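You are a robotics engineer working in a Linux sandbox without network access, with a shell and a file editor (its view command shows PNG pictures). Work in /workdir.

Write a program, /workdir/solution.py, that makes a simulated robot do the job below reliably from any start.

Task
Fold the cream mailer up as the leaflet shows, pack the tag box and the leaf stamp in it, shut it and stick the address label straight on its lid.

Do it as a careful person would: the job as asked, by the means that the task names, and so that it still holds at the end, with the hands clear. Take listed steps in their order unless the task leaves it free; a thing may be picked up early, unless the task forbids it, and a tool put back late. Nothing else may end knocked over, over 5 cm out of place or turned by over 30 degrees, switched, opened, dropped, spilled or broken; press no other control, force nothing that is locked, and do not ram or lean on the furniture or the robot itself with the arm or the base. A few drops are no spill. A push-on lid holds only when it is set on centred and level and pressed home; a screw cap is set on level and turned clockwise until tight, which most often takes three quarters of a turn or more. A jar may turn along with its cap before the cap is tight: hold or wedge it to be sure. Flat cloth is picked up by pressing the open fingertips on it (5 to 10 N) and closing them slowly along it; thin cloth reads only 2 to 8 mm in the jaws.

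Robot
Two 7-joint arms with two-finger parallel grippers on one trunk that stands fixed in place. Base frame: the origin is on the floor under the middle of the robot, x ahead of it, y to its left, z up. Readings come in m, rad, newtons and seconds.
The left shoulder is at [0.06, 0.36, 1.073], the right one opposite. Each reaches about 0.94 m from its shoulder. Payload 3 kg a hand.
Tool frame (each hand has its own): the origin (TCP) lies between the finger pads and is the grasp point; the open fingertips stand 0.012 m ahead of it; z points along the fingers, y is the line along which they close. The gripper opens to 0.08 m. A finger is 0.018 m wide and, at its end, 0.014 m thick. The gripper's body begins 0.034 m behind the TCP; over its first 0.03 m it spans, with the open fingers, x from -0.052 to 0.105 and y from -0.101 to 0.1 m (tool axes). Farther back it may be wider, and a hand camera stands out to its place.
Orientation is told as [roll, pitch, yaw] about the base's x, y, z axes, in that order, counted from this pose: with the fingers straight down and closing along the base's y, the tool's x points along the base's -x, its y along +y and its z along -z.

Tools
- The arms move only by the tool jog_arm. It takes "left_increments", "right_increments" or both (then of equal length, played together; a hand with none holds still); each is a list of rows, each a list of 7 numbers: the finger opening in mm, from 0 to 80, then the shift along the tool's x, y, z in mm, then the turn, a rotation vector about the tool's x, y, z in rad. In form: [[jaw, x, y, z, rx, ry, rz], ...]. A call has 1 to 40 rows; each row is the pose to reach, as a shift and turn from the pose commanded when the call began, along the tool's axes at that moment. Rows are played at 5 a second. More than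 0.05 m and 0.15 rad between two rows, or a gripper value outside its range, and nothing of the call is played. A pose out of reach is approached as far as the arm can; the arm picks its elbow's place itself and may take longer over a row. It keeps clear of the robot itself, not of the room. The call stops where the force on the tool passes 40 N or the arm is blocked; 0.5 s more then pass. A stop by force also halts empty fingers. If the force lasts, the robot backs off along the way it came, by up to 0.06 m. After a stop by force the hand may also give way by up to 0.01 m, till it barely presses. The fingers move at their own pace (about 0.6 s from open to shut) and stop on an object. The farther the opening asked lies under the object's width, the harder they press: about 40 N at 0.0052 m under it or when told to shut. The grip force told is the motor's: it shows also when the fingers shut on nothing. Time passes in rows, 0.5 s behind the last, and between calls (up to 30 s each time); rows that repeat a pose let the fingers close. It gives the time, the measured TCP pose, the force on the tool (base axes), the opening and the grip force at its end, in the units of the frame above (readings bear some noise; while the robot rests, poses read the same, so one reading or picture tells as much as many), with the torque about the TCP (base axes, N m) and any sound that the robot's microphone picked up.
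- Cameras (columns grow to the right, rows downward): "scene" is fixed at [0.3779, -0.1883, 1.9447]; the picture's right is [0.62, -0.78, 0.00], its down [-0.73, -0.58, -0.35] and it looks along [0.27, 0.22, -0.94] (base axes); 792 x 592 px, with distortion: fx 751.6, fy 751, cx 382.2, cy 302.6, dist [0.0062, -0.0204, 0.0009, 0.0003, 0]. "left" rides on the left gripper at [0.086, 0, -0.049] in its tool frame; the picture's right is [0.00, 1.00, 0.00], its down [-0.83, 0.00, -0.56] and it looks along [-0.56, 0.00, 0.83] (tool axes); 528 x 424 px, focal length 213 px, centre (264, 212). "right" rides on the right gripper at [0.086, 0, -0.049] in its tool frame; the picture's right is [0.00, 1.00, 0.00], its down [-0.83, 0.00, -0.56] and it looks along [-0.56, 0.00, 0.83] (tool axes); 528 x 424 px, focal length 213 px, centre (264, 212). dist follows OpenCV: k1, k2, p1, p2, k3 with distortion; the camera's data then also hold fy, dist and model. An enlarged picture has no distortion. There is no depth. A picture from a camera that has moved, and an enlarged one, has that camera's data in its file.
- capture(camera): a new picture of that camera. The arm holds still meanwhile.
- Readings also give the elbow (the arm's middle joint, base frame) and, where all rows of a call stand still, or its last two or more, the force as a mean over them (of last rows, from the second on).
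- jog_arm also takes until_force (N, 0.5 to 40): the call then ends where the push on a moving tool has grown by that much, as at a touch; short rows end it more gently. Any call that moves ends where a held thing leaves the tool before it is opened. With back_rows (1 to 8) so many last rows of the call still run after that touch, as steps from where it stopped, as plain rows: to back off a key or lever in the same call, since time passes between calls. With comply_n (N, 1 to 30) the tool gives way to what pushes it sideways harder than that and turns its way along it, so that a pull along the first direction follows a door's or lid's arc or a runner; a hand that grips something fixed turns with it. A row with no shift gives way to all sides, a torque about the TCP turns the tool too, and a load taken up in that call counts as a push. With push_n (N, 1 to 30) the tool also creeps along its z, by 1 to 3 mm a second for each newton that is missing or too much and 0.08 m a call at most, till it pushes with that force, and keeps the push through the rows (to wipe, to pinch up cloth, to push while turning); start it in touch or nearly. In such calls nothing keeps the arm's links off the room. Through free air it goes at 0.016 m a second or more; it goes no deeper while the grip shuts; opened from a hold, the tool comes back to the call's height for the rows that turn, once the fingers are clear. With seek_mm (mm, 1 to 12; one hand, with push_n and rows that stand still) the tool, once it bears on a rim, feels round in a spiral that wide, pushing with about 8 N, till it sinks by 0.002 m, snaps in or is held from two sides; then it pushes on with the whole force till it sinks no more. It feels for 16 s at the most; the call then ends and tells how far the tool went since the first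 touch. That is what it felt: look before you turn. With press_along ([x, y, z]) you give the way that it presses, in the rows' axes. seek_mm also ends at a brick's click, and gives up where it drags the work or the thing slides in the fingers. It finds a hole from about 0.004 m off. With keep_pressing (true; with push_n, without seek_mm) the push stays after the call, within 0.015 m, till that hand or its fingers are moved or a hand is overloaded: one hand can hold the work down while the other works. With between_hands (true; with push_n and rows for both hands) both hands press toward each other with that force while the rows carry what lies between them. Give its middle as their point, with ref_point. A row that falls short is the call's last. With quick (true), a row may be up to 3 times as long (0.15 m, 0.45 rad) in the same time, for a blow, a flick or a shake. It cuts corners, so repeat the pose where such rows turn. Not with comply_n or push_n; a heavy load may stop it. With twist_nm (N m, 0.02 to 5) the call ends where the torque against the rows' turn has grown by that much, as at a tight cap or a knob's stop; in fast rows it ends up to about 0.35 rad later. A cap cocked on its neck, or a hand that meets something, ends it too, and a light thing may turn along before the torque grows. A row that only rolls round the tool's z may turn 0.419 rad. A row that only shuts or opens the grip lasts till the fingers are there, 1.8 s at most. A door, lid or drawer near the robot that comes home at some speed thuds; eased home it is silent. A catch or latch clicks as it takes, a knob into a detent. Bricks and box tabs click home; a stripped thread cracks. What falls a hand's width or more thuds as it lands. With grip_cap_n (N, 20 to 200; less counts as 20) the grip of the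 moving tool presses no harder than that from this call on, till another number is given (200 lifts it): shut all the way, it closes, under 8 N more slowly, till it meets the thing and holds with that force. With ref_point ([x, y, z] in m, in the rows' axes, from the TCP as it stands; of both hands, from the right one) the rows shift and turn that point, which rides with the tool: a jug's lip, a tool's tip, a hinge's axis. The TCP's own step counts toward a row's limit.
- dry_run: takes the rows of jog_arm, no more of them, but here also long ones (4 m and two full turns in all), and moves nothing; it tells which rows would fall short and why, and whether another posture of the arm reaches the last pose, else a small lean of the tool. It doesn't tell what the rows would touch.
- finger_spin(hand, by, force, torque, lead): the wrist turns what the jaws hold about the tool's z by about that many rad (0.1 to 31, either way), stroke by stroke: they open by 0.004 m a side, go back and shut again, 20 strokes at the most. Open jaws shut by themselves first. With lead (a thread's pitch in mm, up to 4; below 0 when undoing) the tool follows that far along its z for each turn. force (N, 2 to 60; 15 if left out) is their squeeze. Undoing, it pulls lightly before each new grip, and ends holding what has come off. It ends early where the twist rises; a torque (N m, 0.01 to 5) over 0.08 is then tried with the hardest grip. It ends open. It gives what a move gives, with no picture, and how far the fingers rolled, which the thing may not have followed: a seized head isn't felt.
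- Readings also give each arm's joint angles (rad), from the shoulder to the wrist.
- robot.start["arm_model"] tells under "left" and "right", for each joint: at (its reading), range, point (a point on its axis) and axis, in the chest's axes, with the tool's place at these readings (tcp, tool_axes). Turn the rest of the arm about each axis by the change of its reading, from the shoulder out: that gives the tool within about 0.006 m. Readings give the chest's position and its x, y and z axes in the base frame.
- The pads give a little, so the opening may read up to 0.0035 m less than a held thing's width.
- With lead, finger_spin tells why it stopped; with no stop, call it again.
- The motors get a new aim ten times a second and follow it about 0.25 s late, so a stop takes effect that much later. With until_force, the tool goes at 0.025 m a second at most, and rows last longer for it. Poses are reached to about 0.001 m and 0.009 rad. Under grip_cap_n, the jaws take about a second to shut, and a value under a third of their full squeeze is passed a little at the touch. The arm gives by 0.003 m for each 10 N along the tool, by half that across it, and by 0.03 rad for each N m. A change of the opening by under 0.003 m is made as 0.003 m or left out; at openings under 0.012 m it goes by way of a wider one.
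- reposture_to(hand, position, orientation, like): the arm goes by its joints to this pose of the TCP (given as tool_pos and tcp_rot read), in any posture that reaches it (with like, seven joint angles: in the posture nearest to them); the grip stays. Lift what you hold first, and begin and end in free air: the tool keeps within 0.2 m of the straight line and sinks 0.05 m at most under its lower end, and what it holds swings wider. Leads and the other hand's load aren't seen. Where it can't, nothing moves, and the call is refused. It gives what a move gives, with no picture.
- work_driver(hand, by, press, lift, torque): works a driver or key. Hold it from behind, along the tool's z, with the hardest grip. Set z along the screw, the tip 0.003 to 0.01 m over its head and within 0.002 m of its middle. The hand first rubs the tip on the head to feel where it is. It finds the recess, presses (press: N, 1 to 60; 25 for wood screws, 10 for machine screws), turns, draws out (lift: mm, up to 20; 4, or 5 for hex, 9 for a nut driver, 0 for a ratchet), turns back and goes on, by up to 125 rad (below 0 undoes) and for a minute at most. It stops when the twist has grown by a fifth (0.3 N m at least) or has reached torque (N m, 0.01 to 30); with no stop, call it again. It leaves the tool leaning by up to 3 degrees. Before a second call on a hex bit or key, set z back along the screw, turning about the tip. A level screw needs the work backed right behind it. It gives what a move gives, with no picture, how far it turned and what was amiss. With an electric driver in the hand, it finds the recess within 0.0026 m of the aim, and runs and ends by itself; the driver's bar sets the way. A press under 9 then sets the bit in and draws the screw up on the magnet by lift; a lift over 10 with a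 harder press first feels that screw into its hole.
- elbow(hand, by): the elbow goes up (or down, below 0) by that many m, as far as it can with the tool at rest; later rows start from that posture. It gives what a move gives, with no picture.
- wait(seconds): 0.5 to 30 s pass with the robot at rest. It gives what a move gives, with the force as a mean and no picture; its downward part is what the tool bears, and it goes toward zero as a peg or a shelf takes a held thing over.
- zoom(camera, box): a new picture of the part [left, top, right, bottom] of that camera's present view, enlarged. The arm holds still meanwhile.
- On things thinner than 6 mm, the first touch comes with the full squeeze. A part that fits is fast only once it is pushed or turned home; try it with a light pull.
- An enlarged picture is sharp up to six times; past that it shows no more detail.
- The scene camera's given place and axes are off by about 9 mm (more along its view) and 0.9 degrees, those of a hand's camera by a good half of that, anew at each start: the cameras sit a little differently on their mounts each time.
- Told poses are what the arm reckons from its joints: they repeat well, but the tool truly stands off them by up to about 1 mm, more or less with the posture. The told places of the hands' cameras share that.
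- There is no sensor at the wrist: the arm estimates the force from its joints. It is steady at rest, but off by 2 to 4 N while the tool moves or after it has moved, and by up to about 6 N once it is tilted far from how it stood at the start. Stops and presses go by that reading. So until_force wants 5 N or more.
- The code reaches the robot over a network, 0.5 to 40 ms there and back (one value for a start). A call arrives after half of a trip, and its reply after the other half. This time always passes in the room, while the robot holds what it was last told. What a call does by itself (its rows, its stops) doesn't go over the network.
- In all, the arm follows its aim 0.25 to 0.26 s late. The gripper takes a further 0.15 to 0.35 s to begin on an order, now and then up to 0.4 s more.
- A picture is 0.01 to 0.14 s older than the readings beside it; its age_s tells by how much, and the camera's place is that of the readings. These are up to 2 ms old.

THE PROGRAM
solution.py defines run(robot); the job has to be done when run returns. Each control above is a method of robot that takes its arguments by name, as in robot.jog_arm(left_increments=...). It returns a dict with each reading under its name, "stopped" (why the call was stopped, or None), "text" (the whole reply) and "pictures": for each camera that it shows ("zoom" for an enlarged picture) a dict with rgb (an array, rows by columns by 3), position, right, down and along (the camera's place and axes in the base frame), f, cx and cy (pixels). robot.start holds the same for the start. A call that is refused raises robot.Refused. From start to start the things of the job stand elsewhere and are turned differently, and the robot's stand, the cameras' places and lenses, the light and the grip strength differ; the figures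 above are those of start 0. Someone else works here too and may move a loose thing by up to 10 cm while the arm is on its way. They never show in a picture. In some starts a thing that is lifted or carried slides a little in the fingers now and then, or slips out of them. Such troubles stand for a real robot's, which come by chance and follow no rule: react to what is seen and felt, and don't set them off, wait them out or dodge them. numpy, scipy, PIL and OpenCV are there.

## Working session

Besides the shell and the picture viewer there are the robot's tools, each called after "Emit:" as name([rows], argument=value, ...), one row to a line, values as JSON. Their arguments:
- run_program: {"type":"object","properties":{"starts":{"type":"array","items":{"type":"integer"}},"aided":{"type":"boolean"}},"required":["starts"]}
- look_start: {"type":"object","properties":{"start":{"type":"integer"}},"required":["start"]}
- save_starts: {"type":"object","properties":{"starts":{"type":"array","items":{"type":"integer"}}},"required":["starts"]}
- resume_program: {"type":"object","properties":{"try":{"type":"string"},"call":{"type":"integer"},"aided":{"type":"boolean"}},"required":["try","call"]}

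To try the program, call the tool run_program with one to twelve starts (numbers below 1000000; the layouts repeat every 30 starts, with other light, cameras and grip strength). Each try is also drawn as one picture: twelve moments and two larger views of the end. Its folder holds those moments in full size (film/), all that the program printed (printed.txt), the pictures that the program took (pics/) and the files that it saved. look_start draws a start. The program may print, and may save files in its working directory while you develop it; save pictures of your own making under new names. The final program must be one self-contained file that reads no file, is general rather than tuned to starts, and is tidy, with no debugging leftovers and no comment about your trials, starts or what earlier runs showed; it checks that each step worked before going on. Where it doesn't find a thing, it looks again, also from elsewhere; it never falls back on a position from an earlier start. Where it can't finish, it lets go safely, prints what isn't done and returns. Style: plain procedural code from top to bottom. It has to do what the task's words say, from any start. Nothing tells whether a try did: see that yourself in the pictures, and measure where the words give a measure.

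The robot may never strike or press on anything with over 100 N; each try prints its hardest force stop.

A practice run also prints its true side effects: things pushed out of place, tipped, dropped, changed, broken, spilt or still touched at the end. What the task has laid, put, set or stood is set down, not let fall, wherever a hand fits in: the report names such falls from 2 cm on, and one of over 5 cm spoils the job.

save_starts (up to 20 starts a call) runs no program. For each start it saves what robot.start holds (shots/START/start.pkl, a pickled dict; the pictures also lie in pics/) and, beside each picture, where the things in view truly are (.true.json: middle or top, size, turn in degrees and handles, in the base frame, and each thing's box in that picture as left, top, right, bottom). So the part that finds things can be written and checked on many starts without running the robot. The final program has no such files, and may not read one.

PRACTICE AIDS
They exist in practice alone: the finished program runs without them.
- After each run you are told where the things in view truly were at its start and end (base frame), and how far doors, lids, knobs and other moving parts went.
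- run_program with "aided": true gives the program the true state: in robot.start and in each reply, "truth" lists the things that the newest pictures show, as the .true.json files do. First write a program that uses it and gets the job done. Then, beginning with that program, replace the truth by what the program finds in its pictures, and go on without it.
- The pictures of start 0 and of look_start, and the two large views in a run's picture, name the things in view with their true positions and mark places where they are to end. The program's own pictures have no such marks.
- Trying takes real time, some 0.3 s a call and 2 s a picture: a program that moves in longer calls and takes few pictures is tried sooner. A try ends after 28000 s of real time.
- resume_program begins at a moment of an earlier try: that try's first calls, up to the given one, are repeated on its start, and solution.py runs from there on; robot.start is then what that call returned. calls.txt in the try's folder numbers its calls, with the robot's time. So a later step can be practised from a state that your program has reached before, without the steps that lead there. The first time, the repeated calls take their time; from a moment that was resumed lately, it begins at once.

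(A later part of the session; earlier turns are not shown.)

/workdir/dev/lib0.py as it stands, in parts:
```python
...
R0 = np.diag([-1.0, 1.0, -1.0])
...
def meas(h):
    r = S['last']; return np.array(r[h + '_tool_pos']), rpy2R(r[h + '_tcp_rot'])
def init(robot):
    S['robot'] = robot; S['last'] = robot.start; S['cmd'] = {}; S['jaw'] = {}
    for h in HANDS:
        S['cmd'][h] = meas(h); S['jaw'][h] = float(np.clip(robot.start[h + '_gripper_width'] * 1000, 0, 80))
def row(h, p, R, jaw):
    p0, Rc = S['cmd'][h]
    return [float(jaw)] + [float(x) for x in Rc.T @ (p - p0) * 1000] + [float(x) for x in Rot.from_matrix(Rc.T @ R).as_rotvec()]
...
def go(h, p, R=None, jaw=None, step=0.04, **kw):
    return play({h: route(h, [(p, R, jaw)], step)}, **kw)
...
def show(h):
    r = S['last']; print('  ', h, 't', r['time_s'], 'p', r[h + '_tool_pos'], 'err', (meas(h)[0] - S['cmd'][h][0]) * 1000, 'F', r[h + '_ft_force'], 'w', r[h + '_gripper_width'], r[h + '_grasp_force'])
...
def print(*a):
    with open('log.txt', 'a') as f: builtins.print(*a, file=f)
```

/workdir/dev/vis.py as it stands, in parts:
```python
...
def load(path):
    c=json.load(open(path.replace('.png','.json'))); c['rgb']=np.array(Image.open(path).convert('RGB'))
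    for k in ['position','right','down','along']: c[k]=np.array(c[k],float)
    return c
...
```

```bash
cd /workdir; sed -n '/^def run/,$p' solution.py; cat runs/016*/log.txt | head -80; cat dev/vis.py dev/mont.py
```

```text
def run(robot):
    tr=robot.start['truth']; S['scene']=robot.capture(camera='scene')['pictures']['scene']
    robot.start=robot.wait(seconds=6)
    init(robot); truth_frame(tr)
    RR=axesR(D(0,0,-1), D(0,1,0))
    def Rt(t): return Rot.from_rotvec(D(1,0,0)*np.radians(t)).as_matrix()@RR
    def pose(v,w,t=0,jaw=0,off=14):  # tip point at tool y=off
        R=Rt(t); return (tip(0,v,w,R)-R[:,1]*off/1000,R,jaw)
    def sn(t): snap(t,(0,-110,50),150)
    play({'right':route('right',[pose(-175,70),pose(-200,90)],step=0.02)}); sn('rel')
    def inl(r,jaw): a=np.radians(70); return pose(-159-r*np.cos(a),2+r*np.sin(a),20,jaw,0)
    play({'right':route('right',[inl(85,70),inl(85,70),inl(36,70)],step=0.02)}); show('right'); sn('over')
    play({'right':[inl(36,0)]*2}); show('right'); sn('grip')
    def chain(a,b,jaw=0):
        A=np.radians([a,(a+b)/2,b]); L=np.array([59,7,36]); return pose(-93-L@np.cos(A),1.4+L@np.sin(A),90-b,jaw,0)
    play({'right':[chain(90*k,70+20*k) for k in np.linspace(0,1,14)[1:]]}); show('right'); sn('up')
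    robot.wait(seconds=6)
    p=chain(90,90,50)
    play({'right':[p]*3+line(p,pose(-120,140,0,50,0),0.02)}); sn('rel')
    play({'right':route('right',[pose(-190,135,0,70,49),pose(-190,88,0,70,49),pose(-95,105,0,70,49)],step=0.02)}); show('right'); sn('push')
    def arc(a,r,jaw,off): a=np.radians(a); return pose(-90+r*np.sin(a)-3*np.cos(a),60+r*np.cos(a)+3*np.sin(a),0,jaw,off)
    play({'right':[arc(a,45+a/90*7,70,49) for a in np.linspace(0,90,10)[1:]]}); show('right'); sn('a90')
    def jw(a): return float(np.clip(38*np.sin(np.radians(a))+3*abs(np.cos(np.radians(a)))+6,0,70))
    play({'right':[arc(a,38,jw(a)+(135-a)*.4,(jw(a)+(135-a)*.4)/2) for a in np.linspace(90,135,7)[1:]]}); show('right'); sn('a135')
    play({'right':[arc(a,38,jw(a),jw(a)/2) for a in np.linspace(135,165,7)[1:]]}); show('right'); sn('a165')
    r=play({'right':[pose(-90,24,0,8,0)]*4}); show('right'); sn('pinch'); print([l for l in r['text'].split('\n') if ':' not in l or 'sound' in l or 'heard' in l])
    r=play({'right':[pose(-90,24,0,0,0)]*4}); show('right'); sn('pinch'); print([l for l in r['text'].split('\n') if ':' not in l or 'sound' in l or 'heard' in l])
    play({'right':[pose(-90,24,0,30,0)]*3}); sn('open')
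    play({'right':route('right',[pose(-90,120,0,30,0),pose(-200,120,0,30,0)],step=0.02)}); sn('off')
    print(robot.dry_run(right_increments=[row('right',*pose(v,60,0,0,0)) for v in range(-200,0,10)])['text'])
rel base [0. 0. 1.] yaw -91.0 tilt 0 | low 0 | riw 20 | fw 0 | lfe 0 | lwt -0 | bw 0 | rwt 6 | lbe 0 | liw -0 | row 0 | rbe -0
   right t 24.7 p [0.5415, 0.0745, 0.7865] err [ 0.438  -0.0855 -0.6052] F [0.0, -1.4, 1.1] w 0.0703 0.5
over base [0. 0. 1.] yaw -91.0 tilt 0 | riw 14 | rwt 3 | row -0 | low 0 | fw 0 | lfe 0 | lwt -0 | bw 0 | rbe -0 | lbe 0 | rfe 0
   right t 26.3 p [0.541, 0.0748, 0.7863] err [-0.062   0.2145 -0.8052] F [-0.8, 0.4, 0.6] w 0.0 30.9
grip base [0. 0. 1.] yaw -91.0 tilt 0 | riw 16 | rwt 6 | row -0 | low 0 | fw 0 | lfe 0 | lwt -0 | bw 0 | rbe -0 | rfe 0 | lbe 0
   right t 28.9 p [0.5416, 0.1278, 0.8501] err [  0.0973 -29.2013  -5.3   ] F [-0.5, -0.3, 0.5] w 0.0 30.2
up base [0. 0. 1.] yaw -91.0 tilt 0 | low 0 | fw 0 | lfe 0 | lwt -0 | row -0 | rwt 6 | bw 0 | lbe 0 | riw 16 | liw -0 | rbe -0
rel base [0. 0. 1.] yaw -91.0 tilt 0 | low 0 | fw 0 | lfe 0 | lwt -0 | bw 0 | lbe 0 | liw -0 | riw 16 | rwt 6 | row -0 | rbe -0
   right t 41.1 p [0.5411, 0.0764, 0.8464] err [ -0.13   -29.6021 -10.6   ] F [0.4, -0.8, -0.6] w 0.0707 0.0
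push base [0. 0. 1.] yaw -91.0 tilt 0 | low 0 | riw 16 | fw 0 | lfe 0 | lwt -0 | rwt 6 | bw 0 | lbe 0 | row -0 | liw -0 | rbe -0
   right t 43.4 p [0.5427, 0.1372, 0.81] err [  1.1652 -25.8012  -5.    ] F [-2.4, -0.2, 1.0] w 0.0707 0.1
a90 base [0. 0. 1.] yaw -91.0 tilt 0 | row -0 | low 0 | rwt 6 | riw 16 | fw 0 | lfe 0 | lwt -0 | rbe -0 | rfe 0 | bw 0 | lbe 0
   right t 45.2 p [0.5415, 0.148, 0.783] err [ -0.0802 -23.4968  -4.2513] F [-1.1, 0.9, 1.7] w 0.0352 0.1
a135 base [0. 0. 1.] yaw -91.0 tilt 0 | row -0 | rwt 6 | low 0 | riw 16 | rbe -0 | fw 0 | rfe 0 | lfe 0 | lwt -0 | bw 0 | lbe 0
   right t 47.0 p [0.542, 0.1412, 0.7716] err [  0.4633 -22.1677  -4.4713] F [0.3, 1.6, -0.8] w 0.0189 0.0
a165 base [0. 0. 1.] yaw -91.0 tilt 0 | row -0 | rwt 6 | low 0 | riw 16 | rbe -0 | rfe 0 | fw 0 | lfe 0 | lwt -0 | bw 0 | lbe 0
   right t 48.3 p [0.542, 0.1378, 0.7703] err [  0.4813 -22.2013  -5.7   ] F [-0.3, 0.7, 0.3] w 0.0081 0.1
pinch base [0. 0. 1.] yaw -91.0 tilt 0 | row -0 | rwt 6 | low 0 | riw 16 | rbe -0 | rfe 0 | fw 0 | lfe 0 | lwt -0 | bw 0 | lbe 0
[]
   right t 49.9 p [0.5418, 0.1376, 0.7705] err [  0.2813 -22.4013  -5.5   ] F [-0.4, 0.8, 0.0] w 0.0 33.1
pinch base [0. 0. 1.] yaw -91.0 tilt 0 | row -0 | rwt 6 | low 0 | riw 16 | rbe -0 | rfe 0 | fw 0 | lfe 0 | lwt -0 | bw 0 | lbe 0
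[]
open base [0. 0. 1.] yaw -91.0 tilt 0 | row -0 | rwt 6 | low 0 | riw 16 | rbe -0 | rfe 0 | fw 0 | lfe 0 | lwt -0 | bw 0 | lbe 0
off base [0. 0. 1.] yaw -91.0 tilt 0 | low 0 | row -0 | fw 0 | lfe 0 | lwt -0 | rwt 6 | riw 16 | bw 0 | lbe 0 | rbe -0 | rfe 0
right hand would fall short: row 7, 8, 9, 10, 11, 12, 13, 14, 15, 16, 17, 18, 19, 20 (row 7: the arm would meet the other arm; short by 0.006 m and 0.0 rad; no clear posture reaches the last pose from here)
import json, numpy as np, cv2
from PIL import Image
def load(path):
    c=json.load(open(path.replace('.png','.json'))); c['rgb']=np.array(Image.open(path).convert('RGB'))
    for k in ['position','right','down','along']: c[k]=np.array(c[k],float)
    return c
def proj(c,P):
    d=np.asarray(P)-c['position']; z=d@c['along']; x=d@c['right']/z; y=d@c['down']/z
    if 'dist' in c:
        k1,k2,p1,p2,k3=c['dist']; r=x*x+y*y; s=1+k1*r+k2*r*r+k3*r**3
        x,y=x*s+2*p1*x*y+p2*(r+2*x*x), y*s+p1*(r+2*y*y)+2*p2*x*y
    return np.stack([c['cx']+c['f']*x,c['cy']+c.get('fy',c['f'])*y],-1)
def ortho(c,org,yaw,ur,vr,res):
    # picture: u up, v left
    u=np.arange(ur[1],ur[0],-res); v=np.arange(vr[1],vr[0],-res)
    U,V=np.meshgrid(u,v,indexing='ij'); cs,sn=np.cos(yaw),np.sin(yaw)
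    P=np.stack([org[0]+U*cs-V*sn,org[1]+U*sn+V*cs,org[2]+0*U],-1)
    m=proj(c,P).astype(np.float32)
    return cv2.remap(c['rgb'],m[...,0],m[...,1],cv2.INTER_CUBIC)
import sys,glob
from PIL import Image, ImageDraw
# usage: mont.py rundir cols width [numbers...]  -> v/a.png
run=sorted(glob.glob(f'/workdir/runs/{int(sys.argv[1]):03d}_*'))[0]; cols=int(sys.argv[2]); w=int(sys.argv[3])
fs=[f for f in sorted(glob.glob(run+'/pics/*.png')) if not f.split('/')[-1].startswith('000')]
a=sys.argv[4:]
if a and ':' in a[0]: fs=eval('fs['+a[0]+']')
elif a: fs=[f for f in fs if str(int(f.split('/')[-1].split('_')[0])) in a]
h=int(w*0.76); rows=(len(fs)+cols-1)//cols
W=Image.new('RGB',(w*cols,h*rows))
for i,f in enumerate(fs):
    im=Image.open(f).convert('RGB'); im.thumbnail((w,h),Image.LANCZOS) if im.width>w or im.height>h else None
    ImageDraw.Draw(im).text((3,3),f.split('/')[-1][:-4],fill=(255,0,0)); W.paste(im,((i%cols)*w,(i//cols)*h))
W.save('/workdir/v/a.png'); print(len(fs),W.size)
```

View /workdir/shots/11/pics/000_scene.png

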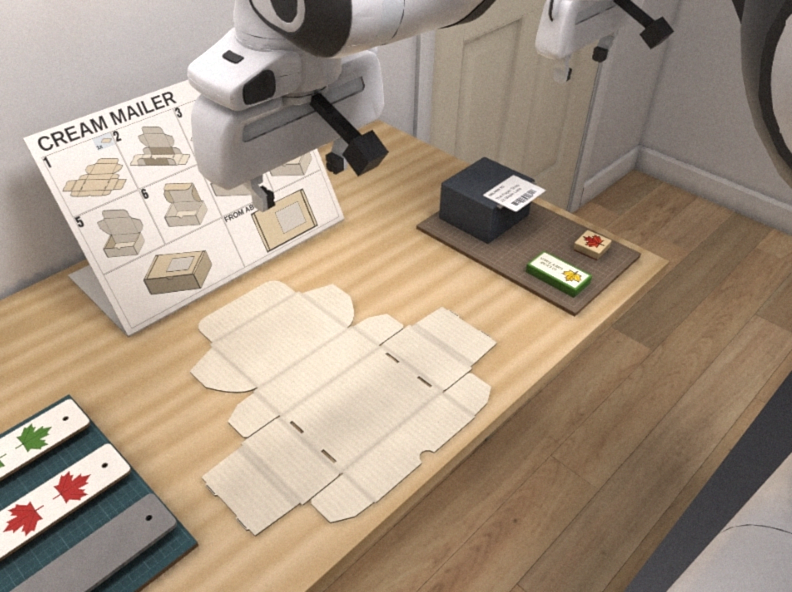

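```bash
cd /workdir; ls shots/11 shots/11/pics; python3 -c "
import json
for t in json.load(open('shots/11/pics/000_scene.true.json')) if isinstance(json.load(open('shots/11/pics/000_scene.true.json')),list) else json.load(open('shots/11/pics/000_scene.true.json')).items(): print(t)
"; python3 -c "
import pickle
s=pickle.load(open('shots/11/start.pkl','rb'))
print(s.keys()); print(s['arm_model'])"; ls v
```

```text
shots/11:
pics
start.pkl

shots/11/pics:
000_left.json
000_left.png
000_left.true.json
000_right.json
000_right.png
000_right.true.json
000_scene.json
000_scene.png
000_scene.true.json
('time_s', 0.0)
('things', [{'name': 'cream mailer', 'centre': [0.541, 0.25, 0.741], 'size': [0.186, 0.118, 0.003], 'yaw': -91.0, 'tilt': 0, 'foot_top_z': [0.74, 0.743], 'box': [279, 346, 443, 474]}, {'name': 'tag box', 'centre': [0.503, -0.142, 0.757], 'size': [0.09, 0.048, 0.017], 'yaw': 1.0, 'tilt': 0, 'foot_top_z': [0.749, 0.766], 'box': [525, 251, 592, 298]}, {'name': 'cream mailer inside', 'top': [0.545, 0.25, 0.743], 'size': [0.142, 0.091], 'yaw': -91.0}, {'name': 'leaf stamp', 'centre': [0.505, -0.242, 0.758], 'size': [0.045, 0.045, 0.018], 'yaw': -85.0, 'tilt': 0, 'foot_top_z': [0.749, 0.767], 'box': [574, 230, 611, 261]}, {'name': 'address label', 'centre': [0.635, -0.189, 0.824], 'size': [0.084, 0.066, 0.0], 'yaw': -89.0, 'tilt': 0, 'foot_top_z': [0.824, 0.825], 'box': [483, 175, 545, 211]}, {'name': 'label feeder', 'centre': [0.685, -0.188, 0.786], 'size': [0.12, 0.118, 0.075], 'yaw': -89.0, 'tilt': 0, 'foot_top_z': [0.749, 0.824], 'box': [439, 157, 536, 244]}, {'name': 'brown project board', 'centre': [0.599, -0.19, 0.744], 'size': [0.2, 0.32, 0.009], 'yaw': -89.0, 'tilt': 0, 'foot_top_z': [0.74, 0.749], 'box': [416, 201, 641, 317]}, {'name': 'cream mailer back wall',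 'centre': [0.629, 0.249, 0.741], 'moves': 'turns', 'axis': [-0.01, -1.0, 0.0], 'pivot': [0.6, 0.249, 0.741], 'now': -0.0, 'shut_open': [90.0, 0.0], 'box': [253, 326, 380, 417]}, {'name': 'cream mailer left back ear', 'centre': [0.629, 0.365, 0.741], 'handles': [[0.625, 0.386, 0.741]], 'moves': 'turns', 'axis': [1.0, -0.01, 0.0], 'pivot': [0.631, 0.339, 0.741], 'now': 0.0, 'shut_open': [90.0, 0.0], 'box': [228, 392, 279, 438]}, {'name': 'cream mailer left outer wall', 'centre': [0.542, 0.373, 0.741], 'moves': 'turns', 'axis': [1.0, -0.01, 0.0], 'pivot': [0.542, 0.343, 0.741], 'now': -0.0, 'shut_open': [90.0, 0.0], 'box': [241, 417, 340, 506]}, {'name': 'cream mailer left wall top', 'centre': [0.542, 0.406, 0.741], 'moves': 'turns', 'axis': [1.0, -0.01, 0.0], 'pivot': [0.542, 0.402, 0.741], 'now': 0.0, 'shut_open': [90.0, 0.0], 'box': [239, 446, 300, 507]}, {'name': 'cream mailer front wall', 'centre': [0.452, 0.251, 0.741], 'moves': 'turns', 'axis': [0.01, 1.0, 0.0], 'pivot': [0.482, 0.251, 0.741], 'now': 0.0, 'shut_open': [90.0, 0.0], 'box': [342, 392, 476, 504]}, {'name': 'cream mailer lid', 'centre': [0.716, 0.248, 0.741], 'moves': 'turns', 'axis': [-0.01, -1.0, 0.0], 'pivot': [0.659, 0.249, 0.741], 'now': -0.0, 'shut_open': [90.0, 0.0], 'box': [210, 291, 348, 388]}, {'name': 'cream mailer left front ear', 'centre': [0.455, 0.367, 0.741], 'handles': [[0.459, 0.388, 0.741]], 'moves': 'turns', 'axis': [1.0, -0.01, 0.0], 'pivot': [0.452, 0.341, 0.741], 'now': -0.0, 'shut_open': [90.0, 0.0], 'box': [311, 473, 374, 523]}, {'name': 'cream mailer left lid wing', 'centre': [0.718, 0.352, 0.741], 'handles': [[0.731, 0.372, 0.741]], 'moves': 'turns', 'axis': [1.0, -0.01, 0.0], 'pivot': [0.715, 0.33, 0.741], 'now': 0.0, 'shut_open': [90.0, 0.0], 'box': [190, 347, 257, 393]}, {'name':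 'cream mailer left inner wall', 'centre': [0.543, 0.438, 0.741], 'handles': [[0.543, 0.459, 0.741]], 'moves': 'turns', 'axis': [1.0, -0.01, 0.0], 'pivot': [0.542, 0.409, 0.741], 'now': 0.0, 'shut_open': [90.0, 0.0], 'box': [202, 448, 296, 537]}])
dict_keys(['stopped', 'text', 'time_s', 'left_tool_pos', 'left_tcp_rot', 'left_ft_force', 'left_torque', 'left_gripper_width', 'left_grasp_force', 'left_joint angles', 'left_elbow', 'right_tool_pos', 'right_tcp_rot', 'right_ft_force', 'right_torque', 'right_gripper_width', 'right_grasp_force', 'right_joint angles', 'right_elbow', 'chest position', 'chest axes', 'pictures', 'arm_model'])
{'left': {'at': [0.085, -0.08622, 0.04939, 2.11255, 0.00471, 1.11474, 0.13177], 'range': [[-2.86234, 2.86234], [-1.72788, 1.72788], [-2.86234, 2.86234], [0.10472, 3.03687], [-2.86234, 2.86234], [-0.57596, 3.12414], [-3.64774, 2.07694]], 'point': [[0.06, 0.36, 0.0], [0.06, 0.36, 0.0], [0.0329, 0.3623, 0.3148], [0.1144, 0.3513, 0.3219], [0.4921, 0.3007, 0.227], [0.4921, 0.3007, 0.227], [0.5794, 0.2891, 0.12]], 'axis': [[0.0, 0.0, -1.0], [0.0848, 0.9964, 0.0], [0.0858, -0.0073, -0.9963], [0.1338, 0.991, 0.0043], [-0.8901, 0.1183, 0.4401], [0.1317, 0.9913, 0.0], [-0.0004, 0.0, 1.0]], 'slides': [False, False, False, False, False, False, False], 'tcp': [0.5794, 0.2891, 0.02], 'tool_axes': [[-1.0, 0.0004, -0.0004], [0.0004, 1.0, 0.0], [0.0004, 0.0, -1.0]]}, 'right': {'at': [0.19652, -0.03857, 0.1042, 2.13419, 0.00419, 1.0458, 0.2981], 'range': [[-2.86234, 2.86234], [-1.72788, 1.72788], [-2.86234, 2.86234], [0.10472, 3.03687], [-2.86234, 2.86234], [-0.57596, 3.12414], [-3.64774, 2.07694]], 'point': [[0.06, -0.36, 0.0], [0.06, -0.36, 0.0], [0.0481, -0.3624, 0.3158], [0.1268, -0.338, 0.3189], [0.4838, -0.2278, 0.1978], [0.4838, -0.2278, 0.1978], [0.5679,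 -0.2019, 0.0908]], 'axis': [[0.0, 0.0, 1.0], [-0.1953, 0.9808, 0.0], [-0.0378, -0.0075, 0.9993], [-0.2961, 0.9551, -0.004], [0.827, 0.2543, -0.5013], [-0.2941, 0.9558, -0.0003], [-0.0001, -0.0004, -1.0]], 'slides': [False, False, False, False, False, False, False], 'tcp': [0.5679, -0.202, -0.0092], 'tool_axes': [[-1.0, -0.0003, 0.0001], [-0.0003, 1.0, -0.0004], [-0.0001, -0.0004, -1.0]]}}
a.png
b.png
m0.png
m1.png
```

```bash
cd /workdir; cat dev/lib0.py dev/aid.py > solution.py; cat >> solution.py <<'E'
import re
def ori(yaw, lean, sgn):
    # yaw: camera direction (deg from +x), lean: hand body leans toward sgn*y
    R = Rot.from_euler('z', yaw+180, degrees=True).as_matrix() @ R0
    return Rot.from_euler('x', -sgn*lean, degrees=True).as_matrix() @ R
def run(robot):
    init(robot)
    def probe(tag, RL, RR, dx=0, dz=0, jl=0, jr=0, z=0.85):
        pl = np.array([0.5, 0.10, z])
        ds = np.arange(0.33, -0.05, -0.01)
        L = [row('left', pl, RL, jl)] * (len(ds))
        Rr = [row('right', pl + np.array([dx, -d, dz]), RR, jr) for d in ds]
        t = robot.dry_run(left_increments=L, right_increments=Rr)['text']
        m = re.search(r'\(row (\d+): ([^;]*); short by ([\d.]+) m', t)
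        print(tag, (round(ds[int(m.group(1)) - 1] + float(m.group(3)), 3), m.group(2), t[:10]) if m else t)
    for (yl, ll, yr, lr) in [(180,0,180,0),(90,0,180,0),(90,0,270,0),(270,0,180,0),(270,0,90,0),(90,20,180,0),(90,40,180,0),(270,45,180,0),(270,70,180,0),(180,20,180,0),(180,20,180,20),(90,20,270,20),(90,20,180,20),(90,20,270,0)]:
        probe(f'L cam {yl} lean {ll}  R cam {yr} lean {lr}', ori(yl,ll,1), ori(yr,lr,-1))
    for dx in (0.05,0.1,0.15): probe(f'both 180 dx {dx}', ori(180,0,1), ori(180,0,-1), dx=dx)
    for dx in (0.05,0.1,-0.05,-0.1): probe(f'L90/20 R180 dx {dx}', ori(90,20,1), ori(180,0,-1), dx=dx)
    for dz in (0.05,0.1,-0.05,-0.1): probe(f'L90/20 R180 dz {dz}', ori(90,20,1), ori(180,0,-1), dz=dz, z=0.9)
    probe('open', ori(180,0,1), ori(180,0,-1), jl=80, jr=80)
E
```

```text
(no output)
```

Emit:
run_program(starts=[11])

```text
start 11: the program ran to its end; ended at 1 s after 26 calls; force stops 0; side effects: none; picture: runs/017_start11/film.png
truly, at the start (base frame, m): cream mailer middle [0.541, 0.25, 0.741], turned -91.0 degrees; tag box middle [0.503, -0.142, 0.757], turned 1.0 degrees; cream mailer inside top [0.545, 0.25, 0.743], turned -91.0 degrees; leaf stamp middle [0.505, -0.242, 0.758], turned -85.0 degrees; address label middle [0.635, -0.189, 0.824], turned -89.0 degrees; label feeder middle [0.685, -0.188, 0.786], turned -89.0 degrees; brown project board middle [0.599, -0.19, 0.744], turned -89.0 degrees; cream mailer back wall middle [0.629, 0.249, 0.741], turned to -0.0 degrees (shut 90.0, open 0.0); cream mailer left back ear middle [0.629, 0.365, 0.741], turned to 0.0 degrees (shut 90.0, open 0.0); cream mailer left outer wall middle [0.542, 0.373, 0.741], turned to -0.0 degrees (shut 90.0, open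 0.0); cream mailer left wall top middle [0.542, 0.406, 0.741], turned to 0.0 degrees (shut 90.0, open 0.0); cream mailer front wall middle [0.452, 0.251, 0.741], turned to 0.0 degrees (shut 90.0, open 0.0); cream mailer lid middle [0.716, 0.248, 0.741], turned to -0.0 degrees (shut 90.0, open 0.0); cream mailer left front ear middle [0.455, 0.367, 0.741], turned to -0.0 degrees (shut 90.0, open 0.0); cream mailer left lid wing middle [0.718, 0.352, 0.741], turned to 0.0 degrees (shut 90.0, open 0.0); cream mailer left inner wall middle [0.543, 0.438, 0.741], turned to 0.0 degrees (shut 90.0, open 0.0)
truly, at the end (base frame, m): cream mailer middle [0.541, 0.25, 0.741], turned -91.0 degrees; tag box middle [0.503, -0.142, 0.757], turned 1.0 degrees; cream mailer inside top [0.545, 0.25, 0.743], turned -91.0 degrees; leaf stamp middle [0.505, -0.242, 0.758], turned -85.0 degrees; address label middle [0.635, -0.189, 0.824], turned -89.0 degrees; label feeder middle [0.685, -0.188, 0.786], turned -89.0 degrees; brown project board middle [0.599, -0.19, 0.744], turned -89.0 degrees; cream mailer back wall middle [0.629, 0.249, 0.741], turned to -0.0 degrees (shut 90.0, open 0.0); cream mailer left back ear middle [0.629, 0.365, 0.741], turned to 0.0 degrees (shut 90.0, open 0.0); cream mailer left outer wall middle [0.542, 0.373, 0.741], turned to -0.0 degrees (shut 90.0, open 0.0); cream mailer left wall top middle [0.542, 0.406, 0.741], turned to 0.0 degrees (shut 90.0, open 0.0); cream mailer front wall middle [0.452, 0.251, 0.741], turned to 0.0 degrees (shut 90.0, open 0.0); cream mailer lid middle [0.716, 0.248, 0.741], turned to -0.0 degrees (shut 90.0, open 0.0); cream mailer left front ear middle [0.455, 0.367, 0.741], turned to -0.0 degrees (shut 90.0, open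 0.0); cream mailer left lid wing middle [0.718, 0.352, 0.741], turned to 0.0 degrees (shut 90.0, open 0.0); cream mailer left inner wall middle [0.543, 0.438, 0.741], turned to 0.0 degrees (shut 90.0, open 0.0)
truly, parts that move: cream mailer back wall turns from 90 (shut) to 0 (open) degrees: -0 at the start, -0 to -0 on the way, -0 at the end; cream mailer left back ear turns from 90 (shut) to 0 (open) degrees: 0 at the start, 0 to 0 on the way, 0 at the end; cream mailer left outer wall turns from 90 (shut) to 0 (open) degrees: -0 at the start, -0 to -0 on the way, -0 at the end; cream mailer left wall top turns from 90 (shut) to 0 (open) degrees: 0 at the start, 0 to 0 on the way, 0 at the end; cream mailer front wall turns from 90 (shut) to 0 (open) degrees: 0 at the start, 0 to 0 on the way, 0 at the end; cream mailer lid turns from 90 (shut) to 0 (open) degrees: -0 at the start, -0 to -0 on the way, -0 at the end; cream mailer left front ear turns from 90 (shut) to 0 (open) degrees: -0 at the start, -0 to -0 on the way, -0 at the end; cream mailer left lid wing turns from 90 (shut) to 0 (open) degrees: 0 at the start, 0 to 0 on the way, 0 at the end
```

```bash
cd /workdir; cat runs/017*/log.txt
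```

```text
L cam 180 lean 0  R cam 180 lean 0 (np.float64(0.09), 'the arm would meet the other arm', 'right hand')
L cam 90 lean 0  R cam 180 lean 0 (np.float64(0.1), 'the arm would meet the other arm', 'right hand')
L cam 90 lean 0  R cam 270 lean 0 (np.float64(0.099), 'the arm would meet the other arm', 'right hand')
L cam 270 lean 0  R cam 180 lean 0 (np.float64(0.099), 'the arm would meet the other arm', 'right hand')
L cam 270 lean 0  R cam 90 lean 0 (np.float64(0.167), 'the arm would meet the other arm', 'right hand')
L cam 90 lean 20  R cam 180 lean 0 (np.float64(0.08), 'the arm would meet the other arm', 'right hand')
L cam 90 lean 40  R cam 180 lean 0 (np.float64(0.058), 'the arm would meet the other arm', 'right hand')
L cam 270 lean 45  R cam 180 lean 0 (np.float64(0.039), 'the arm would meet the other arm', 'right hand')
L cam 270 lean 70  R cam 180 lean 0 (np.float64(-0.024), 'the arm would meet the other arm', 'right hand')
L cam 180 lean 20  R cam 180 lean 0 (np.float64(0.08), 'the arm would meet the other arm', 'right hand')
L cam 180 lean 20  R cam 180 lean 20 (np.float64(0.005), 'the arm would meet the other arm', 'right hand')
L cam 90 lean 20  R cam 270 lean 20 (np.float64(-0.0), 'the arm would meet the other arm', 'right hand')
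L cam 90 lean 20  R cam 180 lean 20 (np.float64(0.005), 'the arm would meet the other arm', 'right hand')
L cam 90 lean 20  R cam 270 lean 0 (np.float64(0.08), 'the arm would meet the other arm', 'right hand')
both 180 dx 0.05 (np.float64(0.08), 'the arm would meet the other arm', 'right hand')
both 180 dx 0.1 (np.float64(0.04), 'joint 1 at its end (1 is at the shoulder)', 'right hand')
both 180 dx 0.15 (np.float64(0.07), 'the arm would meet the other arm', 'right hand')
L90/20 R180 dx 0.05 (np.float64(0.053), 'the arm would meet the other arm', 'right hand')
L90/20 R180 dx 0.1 (np.float64(0.04), 'joint 1 at its end (1 is at the shoulder)', 'right hand')
L90/20 R180 dx -0.05 (np.float64(0.109), 'the arm would meet the other arm', 'right hand')
L90/20 R180 dx -0.1 (np.float64(0.11), 'the arm would meet the other arm', 'right hand')
L90/20 R180 dz 0.05 (np.float64(0.104), 'the arm would meet the other arm', 'right hand')
L90/20 R180 dz 0.1 (np.float64(0.094), 'the arm would meet the other arm', 'right hand')
L90/20 R180 dz -0.05 (np.float64(0.059), 'the arm would meet the other arm', 'right hand')
L90/20 R180 dz -0.1 (np.float64(0.081), 'the arm would meet the other arm', 'right hand')
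open (np.float64(0.09), 'the arm would meet the other arm', 'right hand')
```

```bash
cd /workdir; cat dev/lib0.py dev/aid.py > solution.py; cat >> solution.py <<'E'
import re
def ori(yaw, lean, sgn):
    R = Rot.from_euler('z', yaw+180, degrees=True).as_matrix() @ R0
    return Rot.from_euler('x', -sgn*lean, degrees=True).as_matrix() @ R
def run(robot):
    init(robot)
    def probe(tag, RR, dx=0, dz=0, jr=0):
        pl = meas('left')[0]
        ds = np.arange(0.33, -0.05, -0.01)
        Rr = [row('right', pl + np.array([dx, -d, dz]), RR, jr) for d in ds]
        t = robot.dry_run(right_increments=Rr)['text']
        m = re.search(r'\(row (\d+): ([^;]*); short by ([\d.]+) m', t)
        print(tag, (round(float(ds[int(m.group(1)) - 1]) + float(m.group(3)), 3), m.group(2)[-15:]) if m else t)
    for yl, ll in [(180,0),(180,20),(90,20),(90,0),(90,40),(270,0),(270,45),(270,70)]:
        go('left', [0.5,0.13,0.92], ori(yl,ll,1), 0); show('left')
        for yr, lr in [(180,0),(180,20),(270,0),(270,20)]:
            probe(f'L cam {yl} lean {ll}  R cam {yr} lean {lr}', ori(yr,lr,-1))
        if (yl,ll)==(90,20):
            for dx in (0.05,0.1,-0.05,-0.1): probe(f'   L90/20 R180 dx {dx}', ori(180,0,-1), dx=dx)
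            for dz in (0.05,0.1,-0.05,-0.1): probe(f'   L90/20 R180 dz {dz}', ori(180,0,-1), dz=dz)
        if (yl,ll)==(180,0):
            for dx in (0.05,0.1,0.15,-0.05,-0.1,-0.15): probe(f'   L180 R180 dx {dx}', ori(180,0,-1), dx=dx)
            probe('   open', ori(180,0,-1), jr=80)
E
```

```text
(no output)
```

Emit:
run_program(starts=[11])

```text
start 11: the program ran to its end; ended at 19 s after 55 calls; force stops 0; side effects: none; picture: runs/018_start11/film.png
truly, at the start (base frame, m): cream mailer middle [0.541, 0.25, 0.741], turned -91.0 degrees; tag box middle [0.503, -0.142, 0.757], turned 1.0 degrees; cream mailer inside top [0.545, 0.25, 0.743], turned -91.0 degrees; leaf stamp middle [0.505, -0.242, 0.758], turned -85.0 degrees; address label middle [0.635, -0.189, 0.824], turned -89.0 degrees; label feeder middle [0.685, -0.188, 0.786], turned -89.0 degrees; brown project board middle [0.599, -0.19, 0.744], turned -89.0 degrees; cream mailer back wall middle [0.629, 0.249, 0.741], turned to -0.0 degrees (shut 90.0, open 0.0); cream mailer left back ear middle [0.629, 0.365, 0.741], turned to 0.0 degrees (shut 90.0, open 0.0); cream mailer left outer wall middle [0.542, 0.373, 0.741], turned to -0.0 degrees (shut 90.0, open 0.0); cream mailer left wall top middle [0.542, 0.406, 0.741], turned to 0.0 degrees (shut 90.0, open 0.0); cream mailer front wall middle [0.452, 0.251, 0.741], turned to 0.0 degrees (shut 90.0, open 0.0); cream mailer lid middle [0.716, 0.248, 0.741], turned to -0.0 degrees (shut 90.0, open 0.0); cream mailer left front ear middle [0.455, 0.367, 0.741], turned to -0.0 degrees (shut 90.0, open 0.0); cream mailer left lid wing middle [0.718, 0.352, 0.741], turned to 0.0 degrees (shut 90.0, open 0.0);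 cream mailer left inner wall middle [0.543, 0.438, 0.741], turned to 0.0 degrees (shut 90.0, open 0.0)
truly, at the end (base frame, m): cream mailer middle [0.541, 0.25, 0.741], turned -91.0 degrees; tag box middle [0.503, -0.142, 0.757], turned 1.0 degrees; cream mailer inside top [0.545, 0.25, 0.743], turned -91.0 degrees; leaf stamp middle [0.505, -0.242, 0.758], turned -85.0 degrees; address label middle [0.635, -0.189, 0.824], turned -89.0 degrees; cream mailer right outer wall middle [0.539, 0.127, 0.741], turned to -0.0 degrees (shut 90.0, open 0.0); cream mailer right front ear middle [0.452, 0.135, 0.741], turned to -0.0 degrees (shut 90.0, open 0.0); cream mailer right wall top middle [0.539, 0.094, 0.741], turned to 0.0 degrees (shut 90.0, open 0.0); cream mailer right inner wall middle [0.539, 0.062, 0.741], turned to 0.0 degrees (shut 90.0, open 0.0); cream mailer right back ear middle [0.627, 0.133, 0.741], turned to 0.0 degrees (shut 90.0, open 0.0); cream mailer front wall middle [0.452, 0.251, 0.741], turned to 0.0 degrees (shut 90.0, open 0.0); cream mailer back wall middle [0.629, 0.249, 0.741], turned to -0.0 degrees (shut 90.0, open 0.0); cream mailer right lid wing middle [0.716, 0.144, 0.741], turned to 0.0 degrees (shut 90.0, open 0.0); cream mailer left front ear middle [0.455, 0.367, 0.741], turned to -0.0 degrees (shut 90.0, open 0.0); label feeder middle [0.685, -0.188, 0.786], turned -89.0 degrees; cream mailer lid middle [0.716, 0.248, 0.741], turned to -0.0 degrees (shut 90.0, open 0.0)
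truly, parts that move: cream mailer back wall turns from 90 (shut) to 0 (open) degrees: -0 at the start, -0 to -0 on the way, -0 at the end; cream mailer left back ear turns from 90 (shut) to 0 (open) degrees: 0 at the start, 0 to 0 on the way, 0 at the end; cream mailer left outer wall turns from 90 (shut) to 0 (open) degrees: -0 at the start, -0 to -0 on the way, -0 at the end; cream mailer left wall top turns from 90 (shut) to 0 (open) degrees: 0 at the start, 0 to 0 on the way, 0 at the end; cream mailer front wall turns from 90 (shut) to 0 (open) degrees: 0 at the start, 0 to 0 on the way, 0 at the end; cream mailer lid turns from 90 (shut) to 0 (open) degrees: -0 at the start, -0 to -0 on the way, -0 at the end; cream mailer left front ear turns from 90 (shut) to 0 (open) degrees: -0 at the start, -0 to -0 on the way, -0 at the end; cream mailer left lid wing turns from 90 (shut) to 0 (open) degrees: 0 at the start, 0 to 0 on the way, 0 at the end
```

```bash
cd /workdir; cat runs/018*/log.txt
```

```text
   left t 1.9 p [0.5001, 0.1297, 0.9202] err [ 0.1 -0.3  0.2] F [0.0, -0.6, 0.1] w 0.0 34.6
L cam 180 lean 0  R cam 180 lean 0 (0.1, 't the other arm')
L cam 180 lean 0  R cam 180 lean 20 (0.038, 't the other arm')
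L cam 180 lean 0  R cam 270 lean 0 (0.09, 't the other arm')
L cam 180 lean 0  R cam 270 lean 20 (0.036, 't the other arm')
   L180 R180 dx 0.05 (0.08, 't the other arm')
   L180 R180 dx 0.1 (0.07, 't the other arm')
   L180 R180 dx 0.15 (0.07, 't the other arm')
   L180 R180 dx -0.05 (0.105, 't the other arm')
   L180 R180 dx -0.1 (0.126, 't the other arm')
   L180 R180 dx -0.15 (0.118, 't the other arm')
   open (0.1, 't the other arm')
   left t 3.3 p [0.5004, 0.1293, 0.9201] err [ 0.4 -0.7  0.1] F [-1.8, 0.3, -1.5] w 0.0 34.3
L cam 180 lean 20  R cam 180 lean 0 (0.07, 't the other arm')
L cam 180 lean 20  R cam 180 lean 20 (0.004, 't the other arm')
L cam 180 lean 20  R cam 270 lean 0 (0.07, 't the other arm')
L cam 180 lean 20  R cam 270 lean 20 (0.002, 't the other arm')
   left t 6.5 p [0.4996, 0.1296, 0.92] err [-0.4 -0.4  0. ] F [-0.5, -0.3, -0.1] w 0.0 34.4
L cam 90 lean 20  R cam 180 lean 0 (0.07, 't the other arm')
L cam 90 lean 20  R cam 180 lean 20 (0.004, 't the other arm')
L cam 90 lean 20  R cam 270 lean 0 (0.07, 't the other arm')
L cam 90 lean 20  R cam 270 lean 20 (-0.01, 't the other arm')
   L90/20 R180 dx 0.05 (0.049, 't the shoulder)')
   L90/20 R180 dx 0.1 (0.06, 't the other arm')
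   L90/20 R180 dx -0.05 (0.104, 't the other arm')
   L90/20 R180 dx -0.1 (0.106, 't the other arm')
   L90/20 R180 dz 0.05 (0.099, 't the other arm')
   L90/20 R180 dz 0.1 (0.093, 't the other arm')
   L90/20 R180 dz -0.05 (0.06, 't the other arm')
   L90/20 R180 dz -0.1 (0.081, 't the other arm')
   left t 7.8 p [0.5, 0.13, 0.92] err [0. 0. 0.] F [-1.6, 0.0, -0.1] w 0.0 33.8
L cam 90 lean 0  R cam 180 lean 0 (0.1, 't the other arm')
L cam 90 lean 0  R cam 180 lean 20 (0.038, 't the other arm')
L cam 90 lean 0  R cam 270 lean 0 (0.1, 't the other arm')
L cam 90 lean 0  R cam 270 lean 20 (0.037, 't the other arm')
   left t 9.6 p [0.4997, 0.1294, 0.9203] err [-0.3 -0.6  0.3] F [-1.2, 0.1, -1.6] w 0.0 34.0
L cam 90 lean 40  R cam 180 lean 0 (0.049, 't the other arm')
L cam 90 lean 40  R cam 180 lean 20 (-0.011, 't the other arm')
L cam 90 lean 40  R cam 270 lean 0 (0.049, 't the other arm')
L cam 90 lean 40  R cam 270 lean 20 (-0.026, 't the other arm')
   left t 15.2 p [0.4994, 0.1295, 0.9199] err [-0.6 -0.5 -0.1] F [-0.1, 1.4, -0.3] w 0.0 33.6
L cam 270 lean 0  R cam 180 lean 0 (0.1, 't the other arm')
L cam 270 lean 0  R cam 180 lean 20 (0.038, 't the other arm')
L cam 270 lean 0  R cam 270 lean 0 (0.09, 't the other arm')
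L cam 270 lean 0  R cam 270 lean 20 (0.036, 't the other arm')
   left t 17.2 p [0.4995, 0.1293, 0.9204] err [-0.5 -0.7  0.4] F [-0.9, 0.3, -1.2] w 0.0 33.9
L cam 270 lean 45  R cam 180 lean 0 (0.035, 't the other arm')
L cam 270 lean 45  R cam 180 lean 20 (-0.017, 't the other arm')
L cam 270 lean 45  R cam 270 lean 0 (0.035, 't the other arm')
L cam 270 lean 45  R cam 270 lean 20 every row is in reach
   left t 18.6 p [0.5002, 0.1303, 0.9206] err [0.2 0.3 0.6] F [-1.8, -1.7, -4.4] w 0.0 34.1
L cam 270 lean 70  R cam 180 lean 0 (-0.024, 't the other arm')
L cam 270 lean 70  R cam 180 lean 20 every row is in reach
L cam 270 lean 70  R cam 270 lean 0 every row is in reach
L cam 270 lean 70  R cam 270 lean 20 every row is in reach
```

View /workdir/runs/016_start11/film.png

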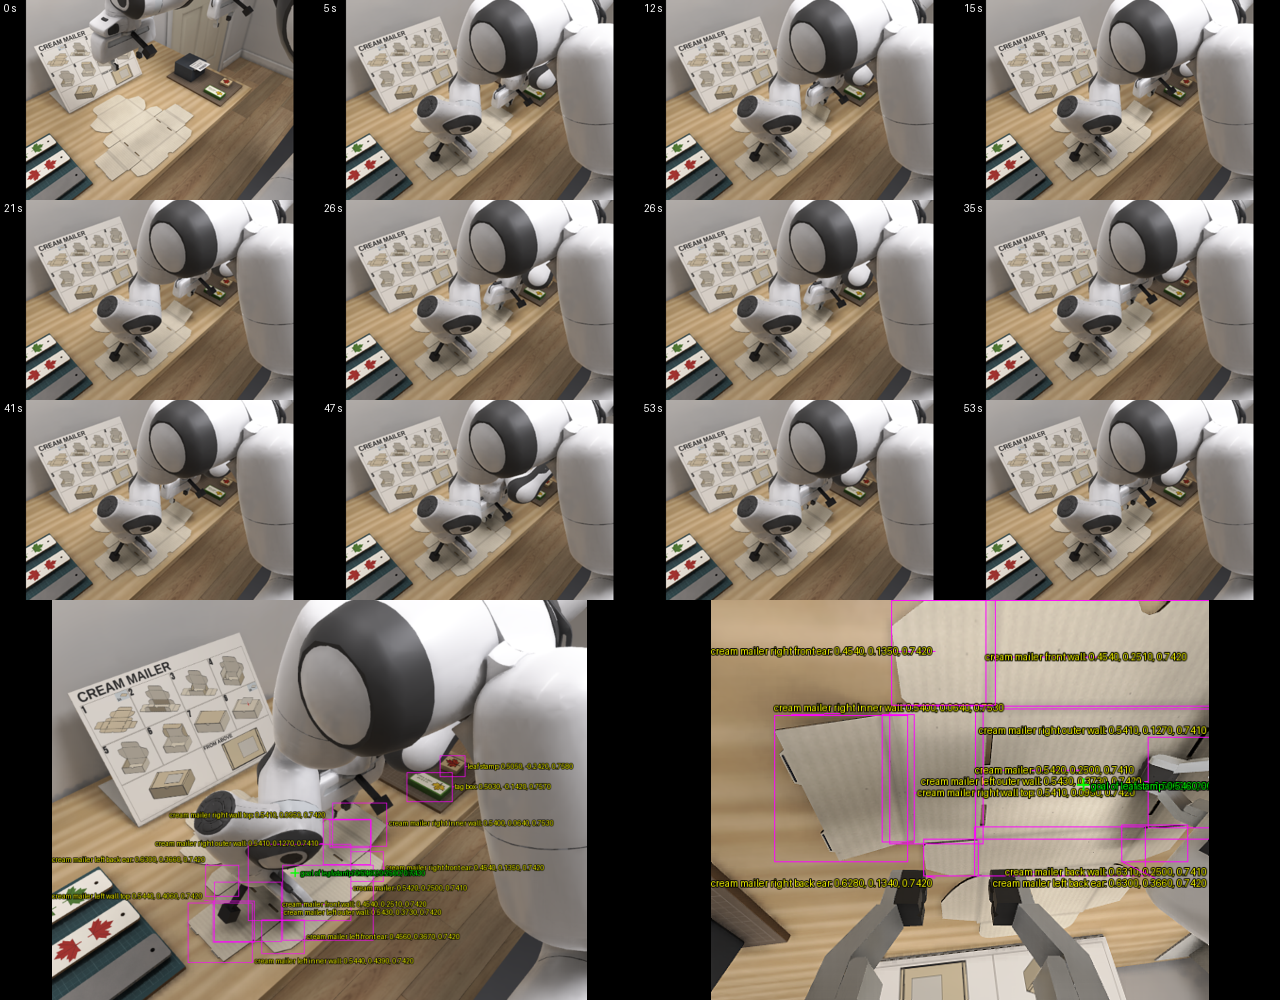

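```bash
cd /workdir; cat runs/014*/calls.txt | cut -c1-200 | head -20; ls runs/014*/ runs/016*/; head -c 1500 runs/016*/printed.txt; ls runs/016*/film
```

```text
1 3.9 s jog_arm
2 5.5 s jog_arm
3 6.8 s jog_arm
4 8.1 s jog_arm
5 10.2 s jog_arm
6 10.2 s zoom
7 12.0 s jog_arm
8 12.0 s zoom
9 13.3 s jog_arm
10 13.3 s zoom
11 14.7 s jog_arm
12 14.7 s zoom
13 18.7 s jog_arm
14 18.8 s zoom
15 23.7 s jog_arm
16 23.7 s zoom
17 26.4 s jog_arm
18 26.5 s zoom
19 37.0 s wait
20 37.0 s zoom
runs/014_start11/:
calls.txt
film
film.png
log.txt
pics
printed.txt
solution.py

runs/016_start11/:
calls.txt
film
film.png
log.txt
pics
printed.txt
solution.py
00_0s.png
01_5s.png
02_12s.png
03_15s.png
04_21s.png
05_26s.png
06_26s.png
07_35s.png
08_41s.png
09_47s.png
10_53s.png
11_53s.png
```

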